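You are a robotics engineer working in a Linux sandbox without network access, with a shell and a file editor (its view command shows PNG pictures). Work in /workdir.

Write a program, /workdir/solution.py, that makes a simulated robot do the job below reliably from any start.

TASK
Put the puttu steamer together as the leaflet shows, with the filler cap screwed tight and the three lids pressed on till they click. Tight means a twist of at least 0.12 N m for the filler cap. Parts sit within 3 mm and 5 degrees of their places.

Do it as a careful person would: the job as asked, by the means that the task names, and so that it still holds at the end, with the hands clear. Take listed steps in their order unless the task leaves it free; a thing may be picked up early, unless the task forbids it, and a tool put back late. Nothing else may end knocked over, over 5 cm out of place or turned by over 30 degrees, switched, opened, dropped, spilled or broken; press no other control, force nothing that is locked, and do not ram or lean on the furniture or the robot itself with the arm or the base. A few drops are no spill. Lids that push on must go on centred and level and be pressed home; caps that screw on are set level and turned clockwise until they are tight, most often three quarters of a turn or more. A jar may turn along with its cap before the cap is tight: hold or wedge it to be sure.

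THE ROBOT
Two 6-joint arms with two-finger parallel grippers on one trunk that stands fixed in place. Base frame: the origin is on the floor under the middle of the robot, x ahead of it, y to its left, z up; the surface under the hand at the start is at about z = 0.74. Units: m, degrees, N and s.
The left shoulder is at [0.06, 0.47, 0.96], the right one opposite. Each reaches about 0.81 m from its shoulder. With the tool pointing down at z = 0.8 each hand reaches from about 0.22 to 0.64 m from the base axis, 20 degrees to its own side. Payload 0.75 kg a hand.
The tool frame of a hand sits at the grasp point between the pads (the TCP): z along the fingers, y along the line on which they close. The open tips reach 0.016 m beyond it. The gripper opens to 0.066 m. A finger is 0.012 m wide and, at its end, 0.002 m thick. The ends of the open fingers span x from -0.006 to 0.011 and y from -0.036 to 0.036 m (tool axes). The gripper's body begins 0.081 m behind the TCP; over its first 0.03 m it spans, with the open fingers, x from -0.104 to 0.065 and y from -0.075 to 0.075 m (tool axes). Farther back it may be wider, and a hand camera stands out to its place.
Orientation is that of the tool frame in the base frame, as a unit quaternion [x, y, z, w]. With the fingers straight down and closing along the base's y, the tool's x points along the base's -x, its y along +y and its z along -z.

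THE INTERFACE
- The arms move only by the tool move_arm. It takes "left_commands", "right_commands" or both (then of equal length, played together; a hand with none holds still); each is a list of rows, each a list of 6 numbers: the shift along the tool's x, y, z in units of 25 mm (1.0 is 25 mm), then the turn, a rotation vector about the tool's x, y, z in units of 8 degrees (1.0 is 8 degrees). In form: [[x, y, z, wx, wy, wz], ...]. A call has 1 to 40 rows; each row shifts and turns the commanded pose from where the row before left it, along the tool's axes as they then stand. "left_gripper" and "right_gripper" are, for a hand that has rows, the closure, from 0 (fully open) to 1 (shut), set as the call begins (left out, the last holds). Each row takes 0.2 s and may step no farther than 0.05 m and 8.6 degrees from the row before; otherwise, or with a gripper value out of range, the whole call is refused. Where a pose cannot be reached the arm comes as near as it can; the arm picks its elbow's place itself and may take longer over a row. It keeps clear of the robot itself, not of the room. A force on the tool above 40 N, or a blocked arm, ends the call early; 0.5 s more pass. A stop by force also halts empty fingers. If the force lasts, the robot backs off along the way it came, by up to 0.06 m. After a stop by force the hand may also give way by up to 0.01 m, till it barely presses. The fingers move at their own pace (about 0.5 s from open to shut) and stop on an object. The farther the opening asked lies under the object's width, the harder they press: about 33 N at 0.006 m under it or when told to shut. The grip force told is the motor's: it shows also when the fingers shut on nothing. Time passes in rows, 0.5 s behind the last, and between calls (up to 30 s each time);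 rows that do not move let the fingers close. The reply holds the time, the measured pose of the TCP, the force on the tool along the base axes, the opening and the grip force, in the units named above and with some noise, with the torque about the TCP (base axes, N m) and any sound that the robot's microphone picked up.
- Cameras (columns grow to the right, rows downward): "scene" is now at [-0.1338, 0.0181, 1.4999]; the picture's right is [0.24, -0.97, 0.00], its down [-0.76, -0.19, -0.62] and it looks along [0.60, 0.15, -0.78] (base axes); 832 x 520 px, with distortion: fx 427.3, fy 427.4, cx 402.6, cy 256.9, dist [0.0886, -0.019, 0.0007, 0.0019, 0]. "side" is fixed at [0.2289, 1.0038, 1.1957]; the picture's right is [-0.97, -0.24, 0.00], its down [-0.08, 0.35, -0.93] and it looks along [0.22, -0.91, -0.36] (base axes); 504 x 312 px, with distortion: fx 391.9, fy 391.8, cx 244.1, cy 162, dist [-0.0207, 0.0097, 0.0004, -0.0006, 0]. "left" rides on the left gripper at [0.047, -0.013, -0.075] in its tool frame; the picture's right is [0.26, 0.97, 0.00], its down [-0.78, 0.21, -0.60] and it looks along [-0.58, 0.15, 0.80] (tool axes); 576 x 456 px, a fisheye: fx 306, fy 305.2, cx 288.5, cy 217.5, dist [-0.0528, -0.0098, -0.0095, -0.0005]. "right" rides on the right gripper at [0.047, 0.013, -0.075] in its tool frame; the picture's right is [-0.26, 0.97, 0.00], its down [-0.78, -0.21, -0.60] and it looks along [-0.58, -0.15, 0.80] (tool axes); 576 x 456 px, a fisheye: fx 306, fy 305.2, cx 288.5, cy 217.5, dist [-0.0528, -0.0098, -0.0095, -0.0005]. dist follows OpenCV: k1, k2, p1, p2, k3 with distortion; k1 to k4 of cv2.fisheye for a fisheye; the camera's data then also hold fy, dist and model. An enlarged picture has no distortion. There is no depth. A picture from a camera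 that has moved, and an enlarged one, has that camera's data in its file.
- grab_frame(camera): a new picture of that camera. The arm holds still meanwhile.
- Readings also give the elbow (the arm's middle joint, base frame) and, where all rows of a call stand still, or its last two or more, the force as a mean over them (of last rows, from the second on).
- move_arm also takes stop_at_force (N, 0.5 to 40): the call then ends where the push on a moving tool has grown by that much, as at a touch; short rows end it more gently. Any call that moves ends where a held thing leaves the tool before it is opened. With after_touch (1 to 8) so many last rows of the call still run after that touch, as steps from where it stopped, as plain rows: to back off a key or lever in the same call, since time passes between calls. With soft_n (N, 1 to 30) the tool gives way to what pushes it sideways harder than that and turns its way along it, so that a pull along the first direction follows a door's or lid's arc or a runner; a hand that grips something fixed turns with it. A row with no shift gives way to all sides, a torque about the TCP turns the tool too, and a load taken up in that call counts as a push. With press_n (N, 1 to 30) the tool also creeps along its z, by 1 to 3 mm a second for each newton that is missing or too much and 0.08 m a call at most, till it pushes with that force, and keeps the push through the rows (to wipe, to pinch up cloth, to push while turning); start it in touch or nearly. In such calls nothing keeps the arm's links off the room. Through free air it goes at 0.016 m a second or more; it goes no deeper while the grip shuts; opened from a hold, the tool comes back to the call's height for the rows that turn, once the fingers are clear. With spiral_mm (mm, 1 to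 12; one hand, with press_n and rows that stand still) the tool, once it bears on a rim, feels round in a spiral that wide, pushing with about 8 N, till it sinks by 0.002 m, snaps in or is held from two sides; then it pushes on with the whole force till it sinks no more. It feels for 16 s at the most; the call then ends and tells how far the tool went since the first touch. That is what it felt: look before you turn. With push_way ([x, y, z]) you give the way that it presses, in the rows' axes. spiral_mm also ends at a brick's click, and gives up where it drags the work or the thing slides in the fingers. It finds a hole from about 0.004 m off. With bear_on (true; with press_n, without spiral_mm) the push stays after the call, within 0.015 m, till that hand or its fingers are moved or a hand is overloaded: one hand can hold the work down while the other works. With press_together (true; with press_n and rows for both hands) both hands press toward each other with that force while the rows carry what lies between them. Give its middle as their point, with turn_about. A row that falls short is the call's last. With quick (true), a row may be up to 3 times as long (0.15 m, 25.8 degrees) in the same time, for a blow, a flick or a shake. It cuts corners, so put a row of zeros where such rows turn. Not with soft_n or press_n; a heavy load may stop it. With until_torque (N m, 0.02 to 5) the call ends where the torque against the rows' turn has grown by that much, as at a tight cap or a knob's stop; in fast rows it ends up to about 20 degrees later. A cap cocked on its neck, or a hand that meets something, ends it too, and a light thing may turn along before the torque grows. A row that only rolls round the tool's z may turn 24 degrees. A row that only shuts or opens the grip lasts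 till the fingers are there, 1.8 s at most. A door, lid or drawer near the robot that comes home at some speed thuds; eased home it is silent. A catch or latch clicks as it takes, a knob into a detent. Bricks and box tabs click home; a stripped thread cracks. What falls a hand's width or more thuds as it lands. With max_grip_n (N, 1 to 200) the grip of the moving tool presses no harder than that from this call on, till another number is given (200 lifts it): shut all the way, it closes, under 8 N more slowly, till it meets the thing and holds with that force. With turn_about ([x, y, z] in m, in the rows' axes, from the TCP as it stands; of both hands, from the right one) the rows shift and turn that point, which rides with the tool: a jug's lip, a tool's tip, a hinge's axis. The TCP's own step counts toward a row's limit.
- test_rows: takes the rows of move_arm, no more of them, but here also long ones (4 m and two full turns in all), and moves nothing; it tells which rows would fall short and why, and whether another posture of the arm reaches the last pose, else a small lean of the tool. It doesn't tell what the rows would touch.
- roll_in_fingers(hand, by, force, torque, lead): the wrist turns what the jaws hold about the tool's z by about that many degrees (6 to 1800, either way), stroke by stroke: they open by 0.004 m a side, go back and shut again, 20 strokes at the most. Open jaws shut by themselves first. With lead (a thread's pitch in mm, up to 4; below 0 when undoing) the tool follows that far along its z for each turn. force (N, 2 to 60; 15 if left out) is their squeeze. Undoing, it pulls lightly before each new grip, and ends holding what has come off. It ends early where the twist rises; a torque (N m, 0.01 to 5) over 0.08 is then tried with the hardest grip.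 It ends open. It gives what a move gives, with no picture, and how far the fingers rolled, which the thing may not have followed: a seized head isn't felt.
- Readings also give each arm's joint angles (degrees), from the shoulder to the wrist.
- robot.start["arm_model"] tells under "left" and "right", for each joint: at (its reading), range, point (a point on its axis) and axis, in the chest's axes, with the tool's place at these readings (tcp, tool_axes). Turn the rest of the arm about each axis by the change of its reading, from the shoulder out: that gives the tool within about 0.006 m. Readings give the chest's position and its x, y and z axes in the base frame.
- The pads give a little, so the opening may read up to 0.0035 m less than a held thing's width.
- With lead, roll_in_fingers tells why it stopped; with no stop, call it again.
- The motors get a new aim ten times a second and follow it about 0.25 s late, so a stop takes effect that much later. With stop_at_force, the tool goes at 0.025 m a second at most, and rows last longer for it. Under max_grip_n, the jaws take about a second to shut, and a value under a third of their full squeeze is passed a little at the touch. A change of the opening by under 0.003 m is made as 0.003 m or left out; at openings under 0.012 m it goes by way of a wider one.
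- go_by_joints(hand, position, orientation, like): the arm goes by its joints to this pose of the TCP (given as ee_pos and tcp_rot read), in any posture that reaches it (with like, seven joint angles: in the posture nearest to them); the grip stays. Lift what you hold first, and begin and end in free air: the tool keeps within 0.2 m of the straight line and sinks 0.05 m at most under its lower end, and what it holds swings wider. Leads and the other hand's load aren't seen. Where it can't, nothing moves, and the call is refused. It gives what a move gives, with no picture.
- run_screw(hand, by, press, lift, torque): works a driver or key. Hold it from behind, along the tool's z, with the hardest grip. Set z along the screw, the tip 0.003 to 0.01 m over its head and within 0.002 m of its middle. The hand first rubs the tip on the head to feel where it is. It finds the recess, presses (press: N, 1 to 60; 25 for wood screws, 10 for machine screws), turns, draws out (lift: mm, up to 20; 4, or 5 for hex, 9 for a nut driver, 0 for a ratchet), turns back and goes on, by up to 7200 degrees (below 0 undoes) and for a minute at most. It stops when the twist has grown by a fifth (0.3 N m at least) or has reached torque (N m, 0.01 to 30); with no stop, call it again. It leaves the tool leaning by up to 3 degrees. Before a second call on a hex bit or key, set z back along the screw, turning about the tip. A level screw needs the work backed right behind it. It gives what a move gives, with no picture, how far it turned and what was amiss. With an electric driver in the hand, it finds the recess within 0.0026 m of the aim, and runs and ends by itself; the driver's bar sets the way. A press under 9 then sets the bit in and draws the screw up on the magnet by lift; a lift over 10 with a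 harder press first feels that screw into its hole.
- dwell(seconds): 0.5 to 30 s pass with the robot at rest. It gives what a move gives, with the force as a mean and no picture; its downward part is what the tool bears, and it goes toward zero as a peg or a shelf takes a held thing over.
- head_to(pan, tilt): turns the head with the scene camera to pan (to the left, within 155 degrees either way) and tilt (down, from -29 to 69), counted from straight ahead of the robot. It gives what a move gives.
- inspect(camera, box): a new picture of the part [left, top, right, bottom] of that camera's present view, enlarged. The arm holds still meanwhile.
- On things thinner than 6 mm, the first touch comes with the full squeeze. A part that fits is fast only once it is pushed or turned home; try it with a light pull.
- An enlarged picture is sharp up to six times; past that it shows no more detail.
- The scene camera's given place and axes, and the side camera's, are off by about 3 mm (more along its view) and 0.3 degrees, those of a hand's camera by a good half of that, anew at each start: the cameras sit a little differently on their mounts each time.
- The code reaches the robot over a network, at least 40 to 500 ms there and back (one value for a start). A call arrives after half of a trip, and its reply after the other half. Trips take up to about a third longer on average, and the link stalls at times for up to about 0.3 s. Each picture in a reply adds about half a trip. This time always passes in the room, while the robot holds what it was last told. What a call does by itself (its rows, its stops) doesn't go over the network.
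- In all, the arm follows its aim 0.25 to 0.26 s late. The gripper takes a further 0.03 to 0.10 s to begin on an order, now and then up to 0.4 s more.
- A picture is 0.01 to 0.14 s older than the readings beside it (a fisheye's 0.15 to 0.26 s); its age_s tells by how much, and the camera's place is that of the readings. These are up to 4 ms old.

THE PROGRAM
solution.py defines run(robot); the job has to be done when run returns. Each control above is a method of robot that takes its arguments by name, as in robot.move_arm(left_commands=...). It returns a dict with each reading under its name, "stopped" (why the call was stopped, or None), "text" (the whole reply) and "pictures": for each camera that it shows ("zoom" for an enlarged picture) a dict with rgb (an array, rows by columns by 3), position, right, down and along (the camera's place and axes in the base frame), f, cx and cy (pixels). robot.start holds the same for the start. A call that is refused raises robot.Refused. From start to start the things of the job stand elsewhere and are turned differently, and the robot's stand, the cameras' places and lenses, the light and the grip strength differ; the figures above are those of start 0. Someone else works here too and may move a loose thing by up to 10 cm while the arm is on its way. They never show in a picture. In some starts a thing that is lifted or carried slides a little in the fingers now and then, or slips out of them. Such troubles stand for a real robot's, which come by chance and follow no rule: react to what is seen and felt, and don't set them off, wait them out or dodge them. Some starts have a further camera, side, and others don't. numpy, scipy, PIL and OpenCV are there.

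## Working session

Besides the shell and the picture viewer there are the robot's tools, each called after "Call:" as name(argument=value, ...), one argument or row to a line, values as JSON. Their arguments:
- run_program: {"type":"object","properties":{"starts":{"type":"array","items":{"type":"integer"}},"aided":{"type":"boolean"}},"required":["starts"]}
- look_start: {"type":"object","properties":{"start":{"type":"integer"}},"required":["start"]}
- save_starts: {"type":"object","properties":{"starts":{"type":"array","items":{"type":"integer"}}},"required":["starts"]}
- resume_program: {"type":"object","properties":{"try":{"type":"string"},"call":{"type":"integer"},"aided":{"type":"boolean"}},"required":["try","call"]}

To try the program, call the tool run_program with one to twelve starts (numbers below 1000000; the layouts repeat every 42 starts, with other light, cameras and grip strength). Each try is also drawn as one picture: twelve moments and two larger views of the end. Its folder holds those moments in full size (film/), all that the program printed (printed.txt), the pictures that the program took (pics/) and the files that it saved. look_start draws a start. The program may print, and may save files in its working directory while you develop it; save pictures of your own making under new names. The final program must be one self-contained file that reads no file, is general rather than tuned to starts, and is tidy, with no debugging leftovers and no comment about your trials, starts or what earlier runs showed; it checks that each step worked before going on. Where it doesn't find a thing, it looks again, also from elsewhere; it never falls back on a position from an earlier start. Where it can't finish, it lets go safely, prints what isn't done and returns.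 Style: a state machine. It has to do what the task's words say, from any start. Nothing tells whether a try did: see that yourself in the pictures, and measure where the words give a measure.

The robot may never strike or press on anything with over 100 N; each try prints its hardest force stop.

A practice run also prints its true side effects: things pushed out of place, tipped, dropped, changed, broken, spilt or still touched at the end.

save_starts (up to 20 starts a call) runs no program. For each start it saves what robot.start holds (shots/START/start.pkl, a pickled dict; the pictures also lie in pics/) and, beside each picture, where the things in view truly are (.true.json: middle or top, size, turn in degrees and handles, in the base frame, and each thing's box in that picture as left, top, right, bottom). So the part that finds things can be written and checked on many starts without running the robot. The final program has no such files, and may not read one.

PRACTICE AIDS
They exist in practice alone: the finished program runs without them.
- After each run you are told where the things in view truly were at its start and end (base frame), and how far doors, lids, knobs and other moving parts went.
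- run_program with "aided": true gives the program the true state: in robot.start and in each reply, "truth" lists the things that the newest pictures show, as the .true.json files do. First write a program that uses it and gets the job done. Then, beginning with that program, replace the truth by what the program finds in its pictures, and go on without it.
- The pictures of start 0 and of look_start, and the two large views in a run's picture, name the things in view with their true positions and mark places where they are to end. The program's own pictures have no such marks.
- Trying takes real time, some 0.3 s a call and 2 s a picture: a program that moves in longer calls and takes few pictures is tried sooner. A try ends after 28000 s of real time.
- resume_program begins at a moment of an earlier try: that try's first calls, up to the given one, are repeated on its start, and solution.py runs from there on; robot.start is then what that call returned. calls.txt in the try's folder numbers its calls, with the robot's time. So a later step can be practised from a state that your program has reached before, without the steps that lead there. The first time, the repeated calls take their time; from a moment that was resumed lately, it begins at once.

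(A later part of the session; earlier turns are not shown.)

```bash
cd /workdir; cat src/20_parts.py; cat src/40_arm.py
```

```text
# ---------------------------------------------------------------- the parts (mm, from the middle of each foot)

NOZZLES, NOZZLE_TOP = 52 * heading(np.radians([0.0, 120.0, 240.0])), 30.4


def rim(r, z, at=(0, 0, 0), weight=1.0):
    """A circular edge."""
    return ("rim", r, z, z, np.array(at, float), weight)


def brow(r, z, weight=1.0):
    """The far side of a circular edge."""
    return ("brow", r, z, z, np.zeros(3), weight)


def wall(r, low, high, at=(0, 0, 0), weight=1.0):
    """The two sides of a cylinder, as seen from the eye."""
    return ("wall", r, low, high, np.array(at, float), weight)


def solid(inner, outer, low, high, at=(0, 0, 0)):
    """A hollow cylinder that hides what is behind it and that the hands must not hit."""
    return (at[0], at[1], inner, outer, low, high)


EDGES = {
    "pot": [rim(85, 85), rim(72.6, 84.6)],
    "plate": [rim(86.9, 9.9), wall(9, 12, 35), rim(9, 36.5, weight=0.5)]
    + [edge for at in NOZZLES for edge in
       (rim(4.65, 30.5, at, 2.0), rim(19.5, 30.4, at, 0.6), rim(21.5, 28.4, at, 0.6), rim(21.5, 10.3, at, 0.4))],
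    "cap": [rim(12.5, 14), wall(12.9, 1, 13), rim(12.9, 0.5, weight=0.5)],
    "ring": [rim(28, 7), rim(22.3, 6.9), rim(27.9, 0.3, weight=0.6)],
    "tube": [rim(23.4, 150, weight=1.5), wall(25, 48, 148), wall(25, 2, 42, weight=0.5), rim(28.2, 44.7, weight=0.7),
             rim(25, 0, weight=0.4)],
    "sleeve": [rim(26, 49.8, weight=1.5), rim(29.6, 48), wall(29.8, 3, 47), rim(29.8, 2.2, weight=0.6)],
    "sieve": [rim(21, 2.4, weight=1.5), wall(1.3, 10, 105, weight=0.7), wall(5.4, 111, 122), rim(5.3, 110.2),
              brow(5.4, 122.6, 1.5), rim(4.2, 124.3)],
    "lid": [rim(27, 8.6), rim(27.5, 0, weight=0.5), wall(7.9, 18, 24), rim(7.9, 17), rim(7.2, 25.2, weight=0.7)],
}
SOLIDS = {
    "pot": [solid(73, 85, 83, 85), solid(84, 93, 28, 58), solid(72, 84, 10, 72), solid(0, 62, 0, 10)],
    "plate": [solid(0, 87, 7, 10), solid(0, 9, 10, 36.5), solid(0, 5.7, 36, 44.6)]
    + [solid(0, 21.5, 10, 28.5, at) for at in NOZZLES] + [solid(0, 19.5, 28, 30.4, at) for at in NOZZLES],
    "cap": [solid(0, 12.8, 0, 14)],
    "ring": [solid(22.3, 28, 0, 7)],
    "tube": [solid(23.2, 25, 0, 150), solid(23.2, 28.2, 42.5, 45)],
    "sleeve": [solid(26, 29.8, 0, 49)],
    "sieve": [solid(0, 21, 0, 2.5), solid(0, 1.5, 2, 110), solid(0, 5.4, 110, 124)],
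    "lid": [solid(0, 27.4, 0, 8.6), solid(0, 5, 8, 17), solid(0, 7.8, 17, 25)],
}
HEIGHT = {kind: max(body[5] for body in bodies) for kind, bodies in SOLIDS.items()}
RADIUS = {kind: max(body[3] for body in bodies) for kind, bodies in SOLIDS.items()}
SKIN = {kind: np.vstack([(x, y, z) + outer * heading(np.linspace(0, 2 * np.pi, 4 + int(outer / 2), endpoint=False))
                         for x, y, _, outer, low, high in bodies
                         for z in np.linspace(low, high, 2 + int((high - low) / 15))]) * MM
        for kind, bodies in SOLIDS.items()}
COUNT = {"pot": 1, "plate": 1, "cap": 1, "ring": 3, "tube": 3, "sleeve": 3, "sieve": 3, "lid": 3}


class Part(Frame):
    """One part of the steamer."""

    def __init__(self, belief, kind):
        super().__init__(belief)
        self.kind = kind

    def at(self, height):
        """The point on its axis at that height in mm."""
        return apply(self.T, UP * height * MM)

    @property
    def stack(self):
        """Itself and the parts that bear it."""
        return [self] + (self.parent.stack if isinstance(self.parent, Part) else [])

    @property
    def middle(self):
        return self.at(HEIGHT[self.kind] / 2)

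    @property
    def extent(self):
        return np.hypot(RADIUS[self.kind], HEIGHT[self.kind] / 2) * MM

    @property
    def skin(self):
        return apply(self.T, SKIN[self.kind])

    @property
    def top(self):
        return self.skin[:, 2].max()

    def outline(self, eye, angle):
        """Points on its edges, about that angle apart for the eye, with their directions and weights."""
        T = self.T
        eye = apply(inverse(T), eye) / MM
        points, ways, weights = [], [], []
        for shape, r, low, high, at, weight in EDGES[self.kind]:
            step = angle * norm(eye - at - (low + high) / 2 * UP)
            if shape != "wall":
                out = heading(np.linspace(0, 2 * np.pi, int(np.clip(2 * np.pi * r / step, 12, 120)), endpoint=False))
                out = out[out @ eye < r] if shape == "brow" else out
                z, way = np.full(len(out), low), np.cross(UP, out)
            else:
                dx, dy = (eye - at)[:2]
                if np.hypot(dx, dy) < 1.3 * r:
                    continue
                n = int(np.clip((high - low) / step, 3, 30))
                out = heading(np.arctan2(dy, dx) + np.arccos(r / np.hypot(dx, dy)) * np.repeat([1, -1], n))
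                z, way = np.tile(np.linspace(low, high, n), 2), np.tile(UP, (2 * n, 1))
            points.append(at + r * out + z[:, None] * UP)
            ways.append(way)
            weights.append(np.full(len(z), weight))
        return apply(T, np.vstack(points) * MM), np.vstack(ways) @ T[:3, :3].T, np.hstack(weights)

    def hides(self, points, eye):
        """Which of the points it hides from the eye."""
        back = inverse(self.T)
        p = apply(back, points) / MM
        ray = apply(back, eye) / MM - p + 1e-9
        hidden = np.zeros(len(p), bool)
        for x, y, inner, outer, low, high in SOLIDS[self.kind]:
            ends = np.clip([(low + 0.7 - p[:, 2]) / ray[:, 2], (high - 0.7 - p[:, 2]) / ray[:, 2]], 0, 1)
            first, last = ends.min(0), ends.max(0)
            q, d = p[:, :2] - (x, y), ray[:, :2]
            nearest = np.clip(-(q * d).sum(1) / (d * d).sum(1), first, last)
            near, one, other = (norm(q + t[:, None] * d) for t in (nearest, first, last))
            hidden |= (last > first) & (near < outer - 0.6) & (np.maximum(one, other) > inner + 0.6)
        return hidden

    def distance(self, points):
        """How far each point is from it (m)."""
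        p = apply(inverse(self.T), points) / MM
        gaps = []
        for x, y, inner, outer, low, high in SOLIDS[self.kind]:
            r, z = np.hypot(p[..., 0] - x, p[..., 1] - y), p[..., 2]
            across, along = np.maximum(inner - r, r - outer), np.maximum(low - z, z - high)
            gaps.append(np.hypot(np.maximum(across, 0), np.maximum(along, 0)) + np.minimum(np.maximum(across, along), 0))
        return np.min(gaps, 0) * MM


# ---------------------------------------------------------------- the arms

UPPER_ARM, FOREARM, HAND = 0.30594, 0.3, 0.1998
ELBOW_BEND = np.radians(11.31)
JOINT_RANGE = np.radians([[-175, 175], [-92.7, 81.3], [-9.3, 166.7], [-175, 175], [-105, 126], [-175, 175]])
OPEN = 0.066
BRISK = 0.2  # m/s; faster moves need quick rows
CAMERA_ON_LEFT_HAND = pose((0.0471, -0.0128, -0.0745), spin(2, np.radians(-14.83)) @ spin(1, np.radians(-36.65)) @ spin(2, np.pi / 2))
STIFFNESS = np.array([63.0, 370.0, 330.0, 15.0, 55.0, 15.0])  # N m per radian
FRICTION = np.radians([0.14, 0.68, 0.38, 0.15, 0.24, 0.14])  # how far a moving joint trails its aim
LOADED = np.radians([0.0, 0.066, 0.0, 0.0, 0.0, 0.0])  # and how much farther per N m of weight beyond 8
SAG = np.radians([0.0, 0.112, 0.02, 0.78, 0.42, 0.0])  # how far it hangs under its aim, per N m of weight
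DROOP = np.radians([0.0, 0.0, 0.22, 0.0, 0.05, 0.0])  # and with no weight
CREEP = np.array([5.0, 22.0, 20.0])  # s in which the first three joints creep up to an aim within their friction

# A finger's sections (z, x range, range of y beyond the pad) and the boxes of the gripper's body, mm in tool axes.
FINGER = np.array([(16, -4, 8, 0, 2), (-15, -14, 18, 3.5, 13), (-42, -23, 27, 7, 23), (-55, -25, 35, 8.5, 26), (-80, -22, 24, 9, 26)])
FINGERTIPS = np.array([2, 0, 16]) * MM
BODY = [((-33, 33), (-75, 75), (-125, -81)), ((-35, 35), (-50, 50), (-215, -125)),
        ((25, 67), (-33, 33), (-115, -72)), ((-104, -25), (-30, 30), (-140, -83))]


def finger_pieces(gap):
    """The corners of convex pieces that make up the two fingers, in the tool's frame."""
    sections = [np.array([(x * MM, side * (gap / 2 + y * MM), z * MM) for x in (x0, x1) for y in (y0, y1)])
                for side in (1, -1) for z, x0, x1, y0, y1 in FINGER]
    return [np.linspace(sections[k], sections[k + 1], 7) for k in range(len(sections) - 1) if k != len(FINGER) - 1]


def finger_points(gap):
    corners = np.concatenate(finger_pieces(gap))
    return np.concatenate([corners, (corners[:, :2] + corners[:, 2:]) / 2], 1).reshape(-1, 3)


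def box_points(box):
    grid = np.stack(np.meshgrid(*(np.linspace(low, high, (high - low) // 15 + 2) for low, high in box)), -1).reshape(-1, 3)
    return grid[((grid == grid.min(0)) | (grid == grid.max(0))).any(1)] * MM


BODY_POINTS = np.vstack([box_points(box) for box in BODY])


class Arm:
    """One arm. Its angles q are those that the motors read; T is where the tool truly is thought to be."""

    def __init__(self, robot, belief, name):
        self.robot, self.belief, self.name = robot, belief, name
        self.side = 1 if name == "left" else -1
        self.shoulder = np.round(np.add(robot.start["arm_model"][name]["point"][1], robot.start["chest position"]), 3)
        self.slot = belief.slot(13)
        belief.cov[self.slot, self.slot] = np.diag(np.r_[np.radians([1.2, 0.8, 0.8, 2.5, 1.2, 2.5, 0.04, 0.06, 0.4, 0.6]), [0.5 * MM] * 3] ** 2)
        self.read(robot.start)
        self.aim = self.q.copy()
        self.bias, self.closure, self.sure = -DROOP, 0.0, False
        self.load, self.parked, self.heard = None, False, ""
        mirror = np.diag([1, self.side, 1, 1]) @ CAMERA_ON_LEFT_HAND @ np.diag([self.side, 1, 1, 1])
        self.camera = Frame(belief)
        self.camera.put(self, self.T @ mirror, spread(1.5, 0.2))

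    # -- geometry

    def chain(self, q):
        """For true angles: each joint's place and axis, and the tool's pose."""
        place, rot, places, axes = self.shoulder + 0 * q[..., :3], np.eye(3), [], []
        for k, (axis, length) in enumerate(zip((2, 1, 1, 2, 1, 2), (0, UPPER_ARM, FOREARM, 0, 0, HAND))):
            rot = rot @ spin(axis, q[..., k])
            places.append(place)
            axes.append(rot[..., axis])
            place = place + length * rot[..., 2]
        return np.stack(places, -2), np.stack(axes, -2), pose(place, rot)

    def angles(self, T):
        """The true angles for tool poses, with the elbow up; NaN where the arm is too short."""
        wrist = T[..., :3, 3] - HAND * T[..., :3, 2] - self.shoulder
        way, span = np.arctan2(wrist[..., 1], wrist[..., 0]), norm(wrist)
        cosine = (span ** 2 - UPPER_ARM ** 2 - FOREARM ** 2) / (2 * UPPER_ARM * FOREARM)
        elbow = np.arccos(np.where(abs(cosine) < 1, cosine, np.nan))
        lean = np.arccos(wrist[..., 2] / span) - np.arctan2(FOREARM * np.sin(elbow), UPPER_ARM + FOREARM * np.cos(elbow))
        rest = np.swapaxes(spin(2, way) @ spin(1, lean + elbow), -1, -2) @ T[..., :3, :3]
        return np.stack([way, lean, elbow, np.arctan2(rest[..., 1, 2], rest[..., 0, 2]),
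                         np.arccos(np.clip(rest[..., 2, 2], -1, 1)), np.arctan2(rest[..., 2, 1], -rest[..., 2, 0])], -1)

    def jacobian(self, q):
        places, axes, T = self.chain(q)
        return np.hstack([np.cross(axes, T[:3, 3] - places), axes]).T

    def weight_torques(self, q):
        places, axes, T = self.chain(q)
        masses = ((places[..., 2, :], 0.9, 1), (places[..., 3, :], 1.0, 2), (T[..., :3, 3] - 0.12 * T[..., :3, 2], 0.9, 4))
        return sum((np.cross(at[..., None, :] - places, -9.8 * mass * UP) * axes).sum(-1) * (np.arange(6) <= last)
                   for at, mass, last in masses)

    def play(self, q):
        """By how much the true angles differ from those that are read."""
        error = self.belief.x[self.slot]
        return error[:6] + self.weight_torques(q) * np.r_[0, error[6:10], 0]

    def tool(self, q):
        return shifted(self.chain(q + self.play(q))[2], self.belief.x[self.slot][10:])

    def solve(self, T):
        """The readings at which the tool truly is at T."""
        true = self.angles(shifted(T, -self.belief.x[self.slot][10:]))
        return true - self.play(true - self.play(true))

    @property
    def T(self):
        key = self.q.tobytes() + self.belief.x[self.slot].tobytes()
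        if key != self.known[0]:
            self.known = key, self.tool(self.q)
        return self.known[1]

    @property
    def pos(self):
        return self.T[:3, 3]

    def slope(self):
        jacobian, out = self.jacobian(self.q + self.play(self.q)), np.zeros((6, len(self.belief.x)))
        out[:, self.slot] = np.hstack([jacobian, (jacobian * self.weight_torques(self.q))[:, 1:5], np.eye(6, 3)])
        return out

    # -- motion

    def read(self, reply):
        mine = {key[len(self.name) + 1:]: value for key, value in reply.items() if key.startswith(self.name + "_")}
        q = np.radians(np.delete(mine["joint angles"], 2)) * (-self.side, 1, 1, -self.side, 1, -self.side)
        q[1:3] += ELBOW_BEND, -ELBOW_BEND
        told = pose(mine["ee_pos"], Rotation.from_quat(mine["tcp_rot"]).as_matrix())
        weighted = self.jacobian(q).T * (25, 25, 25, 1, 1, 1)
        self.q = q + np.linalg.solve(weighted @ self.jacobian(q) + np.eye(6), weighted @ twist_between(self.chain(q)[2], told))
        self.joints, self.gap = list(mine["joint angles"]), mine["finger_gap"]
        self.force, self.torque = np.array(mine["contact_force"]), np.array(mine["ft_torque"])
        self.known = None, None

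    def call(self, control, **arguments):
        reply = getattr(self.robot, control)(**arguments)
        self.read(reply)
        self.heard += str(reply.get("heard", ""))
        self.belief.cov[self.slot, self.slot] += np.diag(np.r_[np.radians([0.006] * 3 + [0.012] * 3), [0] * 4, [0.05 * MM] * 3] ** 2)
        return reply

    def take_over(self):
        """In free air: make sure of the pose that the motors aim at, which rows only change relatively."""
        self.aim = self.q + self.hang(self.q)
        T = self.chain(self.aim)[2]
        self.call("go_by_joints", hand=self.name, position=T[:3, 3].tolist(),
                  orientation=Rotation.from_matrix(T[:3, :3]).as_quat().tolist(), like=self.joints)
        self.sure = True

    def send(self, aims, **options):
        """Give the motors these angles, one set a row."""
        options[self.name + "_gripper"] = self.closure
        for first in range(0, len(aims), 40):
            poses = self.chain(np.vstack([self.aim, aims[first:first + 40]]))[2]
            steps = [inverse(before) @ after for before, after in zip(poses, poses[1:])]
            options[self.name + "_commands"] = [np.r_[step[:3, 3] / 0.025, np.degrees(rotvec(step[:3, :3])) / 8].tolist()
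                                                for step in steps]
            reply = self.call("move_arm", **options)
            before, self.aim = self.aim, np.array(aims[first:first + 40][-1])
            if reply["stopped"] and "until_torque" in options:
                self.aim, self.sure = np.r_[before[:5], self.q[5] + self.torque[2] / STIFFNESS[5]], False
                break
            if reply["stopped"]:
                self.aim, self.sure = self.q + self.hang(self.q), False
                raise Trouble(f"the {self.name} arm was stopped: {reply['stopped']}")
        return reply

    def hang(self, q):
        """The lead at which no joint is strained."""
        return self.bias - SAG * self.weight_torques(q)

    def friction(self, q):
        return FRICTION + LOADED * (abs(self.weight_torques(q)) - 8)

    def pressing(self, q, force):
        """The aim at which the tool, held up at the posture q, pushes straight down with that force."""
        lead = -force * self.jacobian(q)[2] / STIFFNESS
        return q + self.hang(q) + lead + np.clip(4 * lead, -FRICTION, FRICTION)

    def relax(self):
        self.send([self.q + self.hang(self.q)] * 2)

    def roll_to(self, angle, pace, **options):
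        """Turn the last joint alone to that angle, by pace degrees a row."""
        goal = np.r_[self.aim[:5], np.radians(angle)]
        rows = int(np.ceil(abs(angle - np.degrees(self.aim[5])) / pace))
        return self.send(np.vstack([np.linspace(self.aim, goal, rows + 1)[1:], goal]), **options)

    def dip(self, angle):
        """Sink by the shoulder alone, which strays less than a move of all joints."""
        start, lead = self.q + self.hang(self.q), np.eye(6)[1] * self.friction(self.q)
        goal = start + np.eye(6)[1] * angle
        self.send(np.vstack([np.linspace(start + lead, goal + lead, 5), goal + lead, goal + lead, goal]))

    def paced(self, path, speed, room):
        """Postures along a path, one a row, that start and end gently and are slow where there is little room."""
        fine = np.vstack([np.linspace(a, b, 12 + int(abs(b - a).max() / 0.02))[:-1] for a, b in zip(path, path[1:])] + [path[-1]])
        poses = self.chain(fine)[2]
        turned = np.arccos(np.clip(((poses[1:, :3, :3] * poses[:-1, :3, :3]).sum((1, 2)) - 1) / 2, -1, 1))
        rows = np.maximum(norm(np.diff(poses[:, :3, 3], axis=0)) / (0.2 * speed), turned / (0.33 if speed > BRISK else min(0.12, 2.5 * speed)))
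        if room:
            rows /= np.clip(minimum_filter1d(room(fine[1:]), 7) / 0.03, 0.45, 1) ** 2
        clock = np.r_[0, np.cumsum(rows + 1e-9)]
        count = np.arange(1, np.ceil(clock[-1] + 1.2) + 1)
        times = np.cumsum(np.minimum(1, 0.45 * np.minimum(count, count[::-1])))
        return np.column_stack([np.interp(times * clock[-1] / times[-1], clock, joint) for joint in fine.T])

    def follow(self, legs, speed, free=True, room=None):
        """Go along these legs of readings, leading each joint by its friction, and come to rest unstrained."""
        path = self.q[None]
        for leg in legs:
            path = np.vstack([path, self.paced(np.vstack([path[-1], leg]), speed, room)])
        steps = np.diff(path, axis=0)
        way = np.sign(steps) * (np.ptp(path, axis=0) > 0.4 * FRICTION.min())
        aims = path[1:] + self.hang(path[1:]) + way * self.friction(path[1:])
        first = np.linspace(self.aim, aims[0] - steps[0], 2 + int(abs(aims[0] - steps[0] - self.aim).max() / 0.03))[1:]
        self.send(np.vstack([first, aims, aims[-1], aims[-1], path[-1] + self.hang(path[-1])]), quick=speed > BRISK)
        note("followed", speed, free, *np.degrees([path[-1], path[-1] - self.q, steps.sum(0), steps[-1], aims[-1] - self.q, self.bias]))
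        if abs(path[-1] - self.q).max() > 0.15:
            self.take_over()
            raise Trouble(f"the {self.name} arm didn't get where it was sent")
        if free:
            moved = abs(steps[-3:].sum(0)) > 1.5 * FRICTION
            self.bias += 0.25 * moved * np.clip(path[-1] - self.q, -0.01, 0.01)

    def legs(self, *goals):
        """Legs of readings that take the tool straight from here to each of these poses in turn; None if it can't."""
        legs = []
        for start, goal in zip((self.T,) + goals, goals):
            twist = twist_between(start, goal)
            shares = np.linspace(0, 1, 2 + int(norm(twist[:3]) / 0.01 + norm(twist[3:]) / 0.05))[1:]
            legs.append(self.solve(np.array([pose(start[:3, 3] + s * twist[:3], turn(s * twist[3:]) @ start[:3, :3]) for s in shares])))
        path = np.vstack([self.q] + legs)
        smooth = abs(np.diff(path, axis=0)).max() < 0.5 and path[1:, 4].min() > min(0.14, self.q[4])  # the wrist must not flip
        return legs if smooth and within_range(path[1:], 0.5).all() else None

    def go_straight(self, goals, speed, free=True):
        legs = self.legs(*goals)
        if not legs:
            raise Trouble(f"the {self.name} arm doesn't reach there")
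        self.follow(legs, speed, free)

    def settle(self, point, goal, across, along):
        """Bring a point of the tool's frame that near to the goal, across and in height."""
        boost, friction, leeway = np.ones(3), self.friction(self.q)[:3], np.array([across, across, along])
        for _ in range(8):
            now, before = apply(self.T, point), self.q[:3]
            miss = (goal - now) / leeway
            if norm(miss) < 1 or boost.max() > 1.75:  # there, or held up by something
                break
            slope = carried(self.jacobian(self.q), now - self.pos)[:3, :3] / leeway[:, None]
            step = np.linalg.pinv(slope * (1, 0, 1)) @ miss  # the shoulder only moves by jumps, so do without it if that will do
            if norm(slope @ step - miss) > 0.7:
                step = np.linalg.solve(slope, miss)
            jump = abs(step) > FRICTION[:3] * (0.5, 0.05, 0.5)
            lead = np.where(jump, step + np.sign(step) * friction * boost, 0.85 * np.clip(step * CREEP / 2, -friction, friction))
            rest = self.q + self.hang(self.q)
            self.send([rest + np.pad(lead, (0, 3))] * (4 if jump.any() else 11) + [rest + np.pad(step, (0, 3))])
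            note("settle", miss * leeway / MM, np.degrees(step), np.degrees(lead), np.degrees(self.q[:3] - before))
            boost = np.where(jump & ((self.q[:3] - before) * step < 0.4 * step ** 2), boost + 0.25, 1)

    def pause(self, rows, **options):
        return self.send([self.aim] * rows, **options)

    def set_opening(self, gap):
        """The fingers go there during the next move."""
        self.closure = float(np.clip(1 - gap / OPEN, 0, 1))

    def open_to(self, gap):
        self.set_opening(gap)
        self.pause(1)

    def shut(self, force):
        self.closure, self.heard = 1.0, ""
        self.pause(5 if force < 8 else 2, max_grip_n=force)


def within_range(q, margin):
    return ((q > JOINT_RANGE[:, 0] + np.radians(margin)) & (q < JOINT_RANGE[:, 1] - np.radians(margin))).all(-1)
```

```bash
cd /workdir; cat src/60_plan.py; grep -h "grasp ring" runs/03[1-6]_start*/log.txt | wc -l
```

```text
# ---------------------------------------------------------------- planning grips and ways

# How each part is held: that point along the finger lies at that height on the part, with the tips no lower than
# floor (mm); the opening before and the force; the leans of the tool to choose from, best first (degrees; below 0
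# the camera is on the upper side, from where it sees down through the part).
Grip = namedtuple("Grip", "pad height floor width opening force leans")
GRIPS = {
    "plate": Grip(4, 27, 13, 18, 34, 40, (0, 10, -10, 20, -20)),
    "cap": Grip(8, 9.5, 2, 25.8, 42, 30, (0, -15, 15, 30, -30)),
    "ring": Grip(14, 6.9, 1.2, 5.7, 18, 200, (0, -10, 10, -20, 20, 30)),
    "tube": Grip(0, 126, 100, 50, 66, 25, (-30, -38, -22, -46, 20, 30, 40, 50)),
    "sleeve": Grip(2, 28, 12, 59.6, 66, 15, (-30, -22, -38, -46, 20, 30, 40, 50)),
    "sieve": Grip(5, 118, 100, 10.8, 32, 25, (-30, -38, -46, -54, 30, 40, 50, 60)),
    "lid": Grip(8, 21, 11.5, 15.8, 34, 40, (-20, -30, 10, 20, 30, -40, 40, 50)),
}
# What fits closely is hooked on: held askew with its low side beyond the rim, drawn against that and then swung down.
# For each stage: its height over the rim, its shift toward the high side (mm) and its tilt (degrees).
HOOKS = {
    "ring": [(14, -4.5, 22), (3, -4.5, 22), (2, 1.0, 22), (-4.8, 1.0, 2)],
    "sleeve": [(16, -5, 22), (4.5, -5, 22), (4.5, 4, 22), (-8, 4, 3), (-14, 0, 0)],
    "lid": [(16, -5, 22), (4.5, -5, 22), (4.5, 3, 22), (-4, 3, 0), (-4, 0, 0)],
}
HOVER = 0.03
RING_WALL = 25.1
Seat = namedtuple("Seat", "holder offset stroke spare within yaws")
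Way = namedtuple("Way", "cost hold yaw q short")
ANY_YAW = np.radians(np.arange(0, 360, 10))


def hold_for(kind, lean):
    """The part's pose in the tool's frame when it is held with that lean."""
    grip, lean = GRIPS[kind], np.radians(lean)
    height = max(grip.height, grip.floor + (16 - grip.pad) * np.cos(lean) + 6 * abs(np.sin(lean)))
    aside = {"cap": (0, 0), "ring": (2, -RING_WALL)}.get(kind, (2, 0))  # the cap on the wrist's axis, the soft ring by its wall
    return pose(np.r_[aside, grip.pad] * MM) @ inverse(pose(UP * height * MM, spin(1, np.pi - lean)))


def presented(part):
    """The pose in which the fingers take a part, and the turns about its axis to choose from."""
    if part.kind != "ring" or part.axis[2] > 0.98 or not isinstance(part.parent, Part):
        return part.T, ANY_YAW
    high = unit(-part.axis * (1, 1, 0))  # a ring that hangs on a nozzle is taken by its high side, and the pinch levels it
    tilt = 0.14 * (high @ unit(part.parent.pos - part.pos) > 0.2)  # away from the cap
    rot = turn(tilt * np.cross(high, UP)) @ np.column_stack([np.cross(high, UP), high, UP])
    pinched = part.middle + RING_WALL * MM * swing(UP, part.axis) @ high
    pinched[2] = max(pinched[2] - 0.002, part.parent.at(NOZZLE_TOP - 0.6 + 10 * tilt)[2])
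    return pose(pinched - rot @ (0, RING_WALL, HEIGHT["ring"] / 2) * MM, rot), np.radians([0, 8, -8, 16, -16])


def holds_for(part):
    """The holds to choose from, best first. A fallen part is taken from its side, wherever it can be reached."""
    if part.axis[2] < 0.7:
        return [hold_for(part.kind, side * lean) @ pose(UP * lower * HEIGHT[part.kind] * MM)
                for lean in (50, 66, 82) for lower in (0.16, 0, 0.4) for side in (-1, 1)]
    return [hold_for(part.kind, lean) for lean in GRIPS[part.kind].leans]


def parted(kind, less=0):
    """The opening at which the fingers let go of a part."""
    return min(OPEN, (GRIPS[kind].width + (24 if kind == "ring" else 10) - less) * MM)


def bare(hold):
    """How much of a held part stands out below the fingertips (mm)."""
    return apply(inverse(hold), FINGERTIPS)[2] / MM


def strain(q):
    """A cost for postures near a limit or a singularity; infinite for those that won't do."""
    degrees = np.degrees(q)
    cost = (np.maximum(40 - degrees[..., 2], 0) / 15) ** 2 + (np.maximum(30 - degrees[..., 4], 0) / 12) ** 2 \
        + (degrees[..., 3] / 40) ** 2 + abs(degrees[..., 5]) / 2000 + (np.maximum(abs(degrees[..., 5]) - 160, 0) / 12) ** 2
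    return np.where(within_range(q, 5) & (degrees[..., 2] > 15) & (degrees[..., 4] > 10), cost, np.inf)


class Planner:
    def __init__(self, scene):
        self.scene, self.failed = scene, []

    def distance(self, points, parts, most=0.03):
        """For each set of points, how near it comes to the parts."""
        least = np.full(len(points), most)
        low, high = points.min((0, 1)), points.max((0, 1))
        for part in parts:
            middle, reach = part.middle, part.extent + most
            if norm(middle - np.clip(middle, low, high)) < reach:
                close = ((points - middle) ** 2).sum(-1) < reach ** 2
                if close.any():
                    np.minimum.at(least, np.nonzero(close)[0], part.distance(points[close]))
        return least

    def clearance(self, arm, q, gap, held=None, hold=None, met=()):
        """At each posture, how near the arm and what it holds come to other things, and the hand to what is to be met."""
        tools = arm.tool(q)
        places = arm.chain(q + arm.play(q))[0]
        forearm = places[:, 3, None] + np.linspace(0, 1, 12)[:, None] * (places[:, 2] - places[:, 3])[:, None]
        hand = apply(tools, np.vstack([finger_points(gap), BODY_POINTS]))
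        load = [apply(tools @ hold, SKIN[held.kind])] if held else []
        parts = [part for part in self.scene.parts if part is not held]
        others, touched = [part for part in parts if part not in met], [part for part in parts if part in met]
        ground = min([self.scene.board.pos[2]] + [part.skin[:, 2].min() for part in touched])
        wide = [self.distance(points, others) for points in [hand] + load] + [self.distance(forearm, parts, 0.08) - 0.045]
        if not met:
            wide += [points[..., 2].min(1) - ground for points in [hand] + load]
        return np.min(wide, 0), np.minimum(self.distance(hand, touched), hand[..., 2].min(1) - ground + 0.002)

    def ways(self, arm, target, hold, yaws, heights, check, tries=7):
        """The best few ways to have a part, held so, at the target and at the heights above it."""
        tools = target @ pose(rot=spin(2, yaws)) @ inverse(hold)
        q = arm.solve(shifted(tools[:, None], heights[:, None] * UP))
        costs = strain(q).max(1) + np.where(abs(np.diff(q, axis=1)).max((1, 2)) < 1, 0, np.inf)
        for failed in self.failed:
            costs += 1.5 * (abs(q[:, -1] - failed).max(1) < 0.25)
        found, order = [], np.argsort(costs)
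        for k in np.r_[order[::3], order[1::3], order[2::3]] if hold[2, 2] < -0.99 else order:
            if np.isfinite(costs[k]) and sum(way.cost < costs[k] + 1 for way in found) < tries:
                cost, short = check(q[k])
                if np.isfinite(cost):
                    found.append(Way(costs[k] + cost, hold, yaws[k], q[k], short))
        return sorted(found, key=lambda way: way.cost)

    def ways_to_take(self, arm, part, hold):
        hung = part.kind == "ring" and isinstance(part.parent, Part)
        met = part.stack + self.scene.all("cap") * hung

        def check(q):
            wide, close = self.clearance(arm, q, GRIPS[part.kind].opening * MM, met=met)
            return (crowding(wide.min()) if wide.min() > 0.004 and close.min() > -0.001 * hung else np.inf), 0.0

        target, yaws = presented(part)
        return self.ways(arm, target, hold, yaws, np.array([0, 0.3, 0.6, 1]) * hover(target @ inverse(hold), part.top), check)

    def met_at(self, seat):
        """What bears a seat, and what is already on its axis."""
        bearers, at = getattr(seat.holder, "stack", [seat.holder]), seat_pose(seat)[:3, 3]
        return bearers + [part for part in self.scene.parts if norm((part.pos - at)[:2]) < 0.01]

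    def hooking(self, arm, part, hold, seat, tool, margin):
        """The cost and the tool's poses of the best way to hook a part on, from where the tool holds it level on the rim."""
        level, best = tool @ hold, (np.inf, None)
        inward = unit((arm.shoulder - level[:3, 3]) * (1, 1, 0))
        for high in [unit(tool[:3, 1] * (1, 1, 0))] if part.kind == "ring" else [inward, -inward]:
            tools = np.array([pose(level[:3, 3] + (max(up, -0.2 - bare(hold)) * UP + aside * high) * MM,
                                   turn(np.radians(tilt) * np.cross(high, UP)) @ level[:3, :3])
                              for up, aside, tilt in HOOKS[part.kind]]) @ inverse(hold)
            q = arm.solve(tools)
            if within_range(q, 1 + 4 * margin).all() and abs(q - arm.solve(tool)).max() < 0.9:
                wide = self.clearance(arm, q, GRIPS[part.kind].width * MM, part, hold, self.met_at(seat))[0].min()
                cost = min(strain(q).max(), 50) + crowding(wide)
                if wide > 0.001 + 0.003 * margin and cost < best[0]:
                    best = cost, tools
        return best

    def ways_to_seat(self, arm, part, hold, seat):
        heights = np.r_[np.arange(0, seat.stroke, 0.006 if seat.spare else 0.012), seat.stroke + np.array([0, 0.9]) * HOVER]
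        if part.kind == "ring" and seat.spare:
            heights = heights[-2:]
        met, hooked = self.met_at(seat), part.kind in HOOKS and seat.holder is not self.scene.board

        def check(q):
            wide, close = self.clearance(arm, q, parted(part.kind, 4), part, hold, met)
            stop = np.nonzero((wide < 0.004) | (close < {"sieve": 0.0025, "ring": -0.002}.get(part.kind, 0.0005)))[0].max(initial=-1) + 1
            if stop == len(heights) or heights[stop] > seat.spare:
                return np.inf, 0.0
            tool = arm.tool(q[0])
            if not within_range(arm.solve(shifted(tool, UP * hover(tool, apply(tool @ hold, UP * HEIGHT[part.kind] * MM)[2]))), 3):
                return np.inf, 0.0
            hooking = self.hooking(arm, part, hold, seat, arm.tool(q[-2]), 1)[0] if hooked else 0
            return crowding(wide[stop:]).mean() + (heights[stop] - heights[0]) / 0.012 + 0.3 * hooking, heights[stop]

        return self.ways(arm, seat_pose(seat), hold, seat.yaws, heights, check)

    def transfer(self, arm, part, seat):
        """The best pair of ways to take the part and to seat it, with their cost; None if there is none."""
        best = None
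        for rank, hold in enumerate(holds_for(part)):
            if best and best[0] < 0.5 * rank + 1:
                break
            takes = self.ways_to_take(arm, part, hold)
            seats = takes and self.ways_to_seat(arm, part, hold, seat._replace(yaws=ANY_YAW))
            for take, put in itertools.product(takes, seats):
                askew = abs(wrapped(put.yaw - take.yaw - seat.yaws)).min()
                cost = 0.5 * rank + take.cost + put.cost + ((take.q[0, 5] - put.q[0, 5]) / 2) ** 2 + (askew / 0.15) ** 2
                if not best or cost < best[0]:
                    best = cost, take, put
        return best

    def viewpoints(self, arm, target, distances):
        """Postures from which a hand's camera looks down at a point."""
        def check(q):
            room = self.clearance(arm, q, OPEN)[0].min()
            return (crowding(room) if room > 0.015 else np.inf), 0.0

        for distance, lean in itertools.product(distances, np.radians([0, -20, 20, 40])):
            ways = self.ways(arm, pose(target), pose((-0.02, 0, distance), spin(1, np.pi - lean)), ANY_YAW, np.array([0, 0.01]), check)
            if ways:
                return [way.q[0] for way in ways]
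        return []

    def route(self, arm, goal):
        """Postures that lead from the present one to the goal, well clear of everything, and the room at any posture."""
        hold = arm.load and inverse(arm.T) @ arm.load.T

        def room(q):
            return self.clearance(arm, q, arm.gap, arm.load, hold)[0]

        ends = np.array([arm.q, goal])
        rooms, tips = room(ends), arm.tool(ends)[:, :3, 3]

        def toll(q):
            tools, left = arm.tool(q), room(q)
            allowed = np.minimum((rooms - 0.002 + 0.06 * norm(tools[:, None, :3, 3] - tips)).min(1), 0.018)
            upright = not arm.load or (tools @ hold)[:, 2, 2] > min(0.8, arm.load.axis[2] - 0.15)
            return np.where(upright & (left >= allowed), 1 + crowding(left - 0.01), np.inf)

        def detours(q, rises, sides):
            shifts = [spin(2, q[0]) @ (-back, aside, up) for up in rises for back in (0, 0.05, 0.11, 0.19) for aside in sides]
            found = arm.solve(shifted(arm.tool(q), np.array(shifts)))
            return found[np.isfinite(strain(found)) & (abs(found - q).max(1) < 1.8)]

        for sides in ((0,), (0, 0.04, -0.04, 0.1, -0.1)):
            nodes = np.vstack([ends] + [detours(q, (0.005, 0.025, 0.05, 0.09, 0.15, 0.23), sides) for q in ends]
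                              + [detours(ends.mean(0), (0.08, 0.16, 0.24), sides)])
            way = cheapest_way(nodes[np.isfinite(toll(nodes)) | (np.arange(len(nodes)) < 2)], toll)
            if way is not None:
                return way, room
        raise Trouble(f"no free way for the {arm.name} arm")


def cheapest_way(nodes, toll):
    """The cheapest way from the first posture to the second by way of the others; toll is a length's cost at a posture."""
    lengths = norm((nodes[:, None] - nodes) * (0.55, 0.55, 0.4, 0.15, 0.25, 0.1)) + 1e-6
    extra = 0.01 * (np.minimum(toll(nodes), 10) - 1)
    costs, checked = 1.1 * lengths + 0.06 + extra + extra[:, None], set()
    for _ in range(600):
        before = dijkstra(costs, indices=1, return_predecessors=True)[1]
        if before[0] < 0:
            break
        route = [0]
        while route[-1] != 1:
            route.append(before[route[-1]])
        unchecked = set(zip(route, route[1:])) - checked
        if not unchecked:
            return nodes[route[1:]]
        for i, j in unchecked:
            shares = (1 - np.cos(np.linspace(0, np.pi, 5 + int(lengths[i, j] / 0.012)))) / 2
            tolls = toll(nodes[i] + shares[:, None] * (nodes[j] - nodes[i]))
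            costs[i, j] = costs[j, i] = 0.06 + lengths[i, j] * np.diff(shares) @ (tolls[1:] + tolls[:-1]) / 2
            checked |= {(i, j), (j, i)}
    return None


def hover(tool, top):
    """How far a tool has to rise from its grip for the fingertips to be well above that height."""
    return max(1.2 * HOVER, top + 0.04 - tool[2, 3])


def crowding(room):
    return (np.maximum(0.02 - room, 0) / 0.008) ** 2


def seat_pose(seat):
    return seat.holder.T @ pose(np.asarray(seat.offset) * MM)


125
```

```bash
cd /workdir; for f in runs/03[1-6]_start*/log.txt; do echo -n "$(basename $(dirname $f)): "; grep -h "grasp ring" $f | sed -E 's/.*grasp ring ([0-9.]+) \[ *([-0-9.e]+) +([-0-9.e]+) +([-0-9.e]+).*/\1@\4/' | tr '\n' ' '; echo; done; sed -n 366,470p runs/036_start105/log.txt | grep -E "grasp ring|TROUBLE|seen" | cut -c1-200; cat runs/036_start105/printed.txt
```

```text
031_start104: 0.0053@0.29 0.005@0.39 0.0053@0.69 
031_start74: 0.0048@0.32 0.0054@0.63 0.0054@0.3 
031_start75: 0.0043@0.89 0.005@0.19 0.0053@-0.52 0.0051@0.21 
031_start76: 0.0048@-0.14 0.0052@-0.15 0.0052@-0.13 
031_start77: 0.005@0.03 0.0047@0.02 0.0053@0.64 
031_start78: 0.0048@-0.2 0.0048@0.68 0.005@0.04 
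031_start79: 0.0049@0.85 0.005@-0.01 0.005@0.28 
031_start80: 0.0049@0.2 0.0052@0.32 0.0@0.55 0.0049@-0.11 
031_start81: 0.0053@-0.37 0.0053@-0.17 0.0053@-0.53 0.0049@3.73 0.0053@0.22 
031_start86: 0.0049@-0.62 0.0049@-0.32 0.0049@-0.17 
031_start88: 0.0053@0.12 0.0048@-0.47 0.0048@0.55 
031_start90: 0.0051@0.23 0.0051@0.35 0.0051@0.57 
033_start0: 
033_start1: 
033_start47: 
033_start50: 
033_start53: 
033_start57: 
034_start1: 
034_start47: 
034_start50: 
034_start53: 
034_start54: 
034_start61: 
035_start84: 0.0053@0.06 0.005@0.63 0.0053@0.73 
035_start85: 0.0053@0.52 0.0051@0.22 0.0051@-0.51 
035_start89: 0.0047@0.53 0.005@0.28 0.005@0.51 
035_start91: 0.005@-0.61 0.0@1.66 0.0051@0.48 0.0053@0.74 0.0053@0.46 
035_start92: 0.0051@0.21 0.0052@0.68 0.0052@0.64 
035_start93: 0.005@-0.29 0.0053@1.07 0.0053@-0.34 0.005@0.3 
035_start94: 0.0053@0.73 0.0053@0.78 0.005@0.49 
035_start95: 0.0052@-0.44 0.0049@0.36 0.0049@0.49 
035_start96: 0.0051@0.11 0.0051@-0.02 0.0054@0.07 
035_start97: 0.0051@-0.05 0.0048@0.74 0.0051@-0.03 
035_start98: 0.0048@-0.42 0.0048@0.03 0.0053@0.77 
035_start99: 0.0052@0.29 0.0054@-0.31 0.0052@0.73 
036_start100: 0.0053@-0.27 0.0053@-0.23 0.0054@-0.13 
036_start101: 0.0053@0.1 0.0053@0.37 0.0053@0.95 
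036_start102: 0.0048@0.24 0.0048@0.36 0.0052@0.22 
036_start103: 0.0052@0.18 0.0049@-0.19 0.0049@-0.17 
036_start105: 0.0@1.77 0.0@1.31 0.0@1.88 0.0043@0.52 0.0@1.46 0.0@1.36 0.0@1.55 0.004@0.83 0.0@0.72 0.0@1.49 0.0@1.35 0.0053@0.54 
036_start106: 0.0051@0.43 0.0051@0.45 0.0055@0.8 0.0047@0.1 
036_start107: 0.0051@0.41 0.0049@0.11 0.0049@-0.17 
036_start108: 0.0049@-0.15 0.0049@0.87 0.0046@0.22 
036_start109: 0.005@0.7 0.005@-0.53 0.0053@0.84 
036_start117: 0.0046@0.54 0.0041@1.22 0.005@0.1 
036_start92: 0.0053@0.35 0.0053@0.05 0.0053@0.42 
036_start93: 0.005@0.16 0.005@0.08 0.005@0.02 
 327  576.2 TROUBLE the fingers closed to 0 mm on the ring
 345  604.5 grasp ring 0.0 [-0.08  0.45  1.35  0.22  0.14  0.32]
 345  604.5 TROUBLE the fingers closed to 0 mm on the ring
 363  632.9 grasp ring 0.0053 [-0.04  0.13  0.54  0.09  0.14 -0.19]
 368  641.7 seen [-0.69 -1.14 47.37] 1.0583 [1.41 0.4  0.06 0.74 0.03 0.24]
 373  654.7 TROUBLE the left arm was stopped: stopped in row 5 (left hand): the held thing left the tool; the commanded pose is now the measured one
 380  663.1 TROUBLE the ring doesn't sit in its place
grasp: the fingers closed to 0 mm on the ring
grasp: the fingers closed to 0 mm on the ring
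grasp: the fingers closed to 0 mm on the ring
grasp: the fingers closed to 0 mm on the ring
grasp: the fingers closed to 0 mm on the ring
grasp: the fingers closed to 0 mm on the ring
grasp: the fingers closed to 0 mm on the ring
grasp: the left arm was stopped: stopped in row 2 (left hand): the held thing left the tool; the commanded pose is now the measured one
grasp: the fingers closed to 0 mm on the ring
grasp: the fingers closed to 0 mm on the ring
hook: the left arm was stopped: stopped in row 5 (left hand): the held thing left the tool; the commanded pose is now the measured one
check: the ring doesn't sit in its place
The steamer is put together.
todo [] 0 wall 2952
```

```bash
cd /workdir; sed -n '161,164p;178,184p;196,199p;213,216p;293,296p;326,330p;342,348p' runs/036_start105/log.txt | cut -c1-330; ls runs/036_start105/pics | sed -n 1,200p | tr '\n' ' ' | cut -c1-1500; grep -E "^ *(146|147|163|164|165|166|167)\b" runs/036_start105/calls.txt | cut -c1-300
```

```text
 145  281.9 state grasp [('ring', 0)] left cpu 29 wall 629
 146  285.6 followed 0.045 True [-13.04  36.21 105.26  12.14  40.82  53.1 ] [ 0.05 -0.14  0.1   0.08 -0.2  -0.02] [-0.14  5.02  1.12  1.26 -5.91 -1.99] [ 0.    0.58  0.02  0.15 -0.6  -0.2 ] [ 0.1  -0.37  0.18  0.15 -0.44 -0.11] [ 0.05  0.   -0.23 -0.13 -0.01  0.05]
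 147  287.0 grasp ring 0.0 [ 0.51 -0.63  1.77  0.05 -0.08 -0.06]
 147  287.0 TROUBLE the fingers closed to 0 mm on the ring
 162  304.8 state grasp [('ring', 0)] left cpu 32 wall 675
 163  308.5 followed 0.045 True [-15.44  35.02 107.63  14.63  36.84  68.4 ] [-0.05  0.06  0.09 -0.07  0.02  0.  ] [-0.23  5.38  0.43  1.55 -5.35 -2.42] [ 0.    0.6   0.02  0.2  -0.6  -0.26] [ 0.   -0.17  0.06  0.   -0.15 -0.06] [ 0.05  0.   -0.34 -0.13  0.07  0.07]
 164  310.2 settle [-1.01 -0.19 -1.17] [-0.08  0.    0.26] [-0.22  0.    0.64] [ 0.1  -0.02  0.09]
 165  313.4 settle [-0.05 -0.24 -0.86] [-0.05  0.    0.15] [-0.11  0.    0.32] [-0.01 -0.07  0.08]
 166  315.2 settle [ 0.04 -0.2  -1.06] [-0.03  0.22 -0.1 ] [-0.06  0.92 -0.32] [ 0.06  0.09 -0.09]
 167  316.5 grasp ring 0.0 [ 0.27 -0.02  1.31 -0.39  0.12 -0.09]
 167  316.5 TROUBLE the fingers closed to 0 mm on the ring
 181  333.5 state grasp [('ring', 0)] left cpu 34 wall 721
 182  337.1 followed 0.045 True [-11.43  37.43 103.01   9.15  44.28  37.26] [-0.1  -0.13  0.27  0.15 -0.16 -0.25] [ 0.09  5.36  0.18  0.69 -5.35 -1.09] [ 0.    0.57  0.02  0.1  -0.59 -0.15] [-0.05 -0.29  0.2   0.2  -0.35 -0.22] [ 0.05  0.08 -0.39 -0.14  0.02  0.17]
 183  338.5 grasp ring 0.0 [ 1.34 -0.36  1.88 -0.16 -0.04 -0.05]
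 183  338.5 TROUBLE the fingers closed to 0 mm on the ring
 198  355.9 state grasp [('ring', 0)] left cpu 37 wall 759
 199  359.5 followed 0.045 True [-16.71  33.92 109.89  15.93  32.5   85.51] [ 0.03 -0.1   0.12 -0.24 -0.01  0.13] [-0.24  5.31  0.45  2.13 -5.42 -3.09] [ 0.    0.62  0.02  0.26 -0.62 -0.32] [ 0.05 -0.36  0.09 -0.13 -0.26  0.05] [ 0.02 -0.05 -0.35 -0.09 -0.    0.06]
 200  360.9 grasp ring 0.0043 [ 0.81  0.07  0.52  0.12 -0.09 -0.09]
 201  363.4 followed 0.05 True [-16.74  29.4  109.37  14.29  37.33  87.74] [-0.    0.05  0.03  0.15  0.12 -0.04] [ 0.   -4.59 -0.4  -1.88  4.82  2.36] [ 0.   -0.54 -0.08 -0.21  0.6   0.27] [ 0.01 -1.57 -0.77 -0.1   0.34  0.19] [ 0.02 -0.07 -0.35 -0.15 -0.    0.1 ]
 266  468.8 state grasp [('ring', 1)] left cpu 51 wall 952
 267  472.7 followed 0.045 True [-23.64  35.19 107.25 -16.42  30.58  65.09] [ 0.07  0.02  0.04 -0.13 -0.01  0.38] [ 0.38  5.51  0.41 -2.3  -5.56  2.87] [ 0.    0.6   0.03 -0.24 -0.61  0.29] [ 0.12 -0.19  0.01 -0.5  -0.3   0.59] [ 0.05  0.02 -0.34 -0.18 -0.02  0.07]
 268  474.0 grasp ring 0.004 [ 0.21 -0.33  0.83  0.09 -0.06  0.07]
 269  476.6 followed 0.05 True [-23.74  30.7  106.78 -14.5   35.37  62.67] [ 0.08  0.03  0.02  0.3   0.35 -0.32] [-0.   -4.46 -0.42  1.69  4.76 -2.07] [ 0.   -0.53 -0.08  0.19  0.59 -0.23] [ 0.13 -1.54 -0.78  0.19  0.53 -0.3 ] [ 0.05  0.03 -0.34 -0.21 -0.02  0.17]
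 287  514.5 state grasp [('ring', 2)] left cpu 56 wall 1042
 288  518.1 followed 0.045 True [ -43.46   38.36  100.25   -1.17   39.11 -127.14] [-0.07 -0.09  0.32 -0.14 -0.25  0.31] [-0.35  5.02  0.53 -0.06 -5.51 -0.02] [ 0.    0.55  0.03  0.   -0.59 -0.  ] [-0.09 -0.36  0.32 -0.04 -0.46  0.27] [-0.02 -0.01 -0.31 -0.05  0.04 -0.04]
 289  519.9 settle [-1.45  0.24 -1.01] [-0.12  0.    0.24] [-0.26  0.    0.62] [-0.07 -0.05  0.3 ]
 290  521.2 grasp ring 0.0 [ 0.34  0.67  0.72  0.27 -0.07  0.38]
 290  521.2 TROUBLE the fingers closed to 0 mm on the ring
 304  539.7 state grasp [('ring', 2)] left cpu 59 wall 1083
 305  543.4 followed 0.045 True [-47.64  38.87 100.37   7.32  29.8  141.81] [-0.04  0.04  0.02 -0.18  0.02 -0.07] [-0.19  5.3  -0.12  0.95 -4.89 -1.48] [ 0.    0.56  0.02  0.13 -0.58 -0.16] [-0.   -0.29  0.07 -0.09 -0.24 -0.16] [ 0.04 -0.06 -0.25 -0.08  0.03  0.06]
 306  545.1 settle [-0.69 -0.17 -0.89] [-0.09  0.    0.17] [-0.23  0.    0.32] [-0.01 -0.04  0.03]
 307  546.9 settle [-0.55 -0.01 -1.12] [-0.06  0.    0.21] [-0.12  0.    0.59] [0.03 0.   0.33]
 308  548.7 settle [ 0.93 -1.92  0.21] [-0.09  0.   -0.12] [-0.23  0.   -0.32] [-0.13 -0.02 -0.06]
 309  550.0 STOPPED stopped in row 2 (left hand): the held thing left the tool; the commanded pose is now the measured one
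 309  550.0 TROUBLE the left arm was stopped: stopped in row 2 (left hand): the held thing left the tool; the commanded pose is now the measured one
000_left.json 000_left.png 000_right.json 000_right.png 000_scene.json 000_scene.png 000_side.json 000_side.png 009_scene.json 009_scene.png 010_zoom.json 010_zoom.png 011_zoom.json 011_zoom.png 012_zoom.json 012_zoom.png 013_zoom.json 013_zoom.png 014_zoom.json 014_zoom.png 015_zoom.json 015_zoom.png 016_zoom.json 016_zoom.png 017_zoom.json 017_zoom.png 019_zoom.json 019_zoom.png 020_zoom.json 020_zoom.png 024_right.json 024_right.png 028_right.json 028_right.png 031_right.json 031_right.png 038_left.json 038_left.png 042_left.json 042_left.png 045_left.json 045_left.png 049_left.json 049_left.png 056_right.json 056_right.png 062_left.json 062_left.png 066_left.json 066_left.png 074_left.json 074_left.png 075_zoom.json 075_zoom.png 087_left.json 087_left.png 088_zoom.json 088_zoom.png 092_left.json 092_left.png 101_left.json 101_left.png 102_zoom.json 102_zoom.png 105_left.json 105_left.png 106_zoom.json 106_zoom.png 118_left.json 118_left.png 129_left.json 129_left.png 141_left.json 141_left.png 151_left.json 151_left.png 171_left.json 171_left.png 172_zoom.json 172_zoom.png 176_left.json 176_left.png 183_zoom.json 183_zoom.png 184_zoom.json 184_zoom.png 185_zoom.json 185_zoom.png 186_zoom.json 186_zoom.png 187_zoom.json 187_zoom.png 189_zoom.json 189_zoom.png 190_zoom.json 190_zoom.png 191_zoom.json 191_zoom.png 194_left.json 194_left.png 205_zoom.json 205_zoom.png 206_zoom.json 206_zoom.png 207_zoom.json 207_zoom.png 208_zoom.json 208_zoom.png 209_zoom.json 209_zoom.png 2
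146 285.6 s move_arm
147 287.0 s move_arm
163 308.5 s move_arm
164 310.2 s move_arm
165 313.4 s move_arm
166 315.2 s move_arm
167 316.5 s move_arm
```

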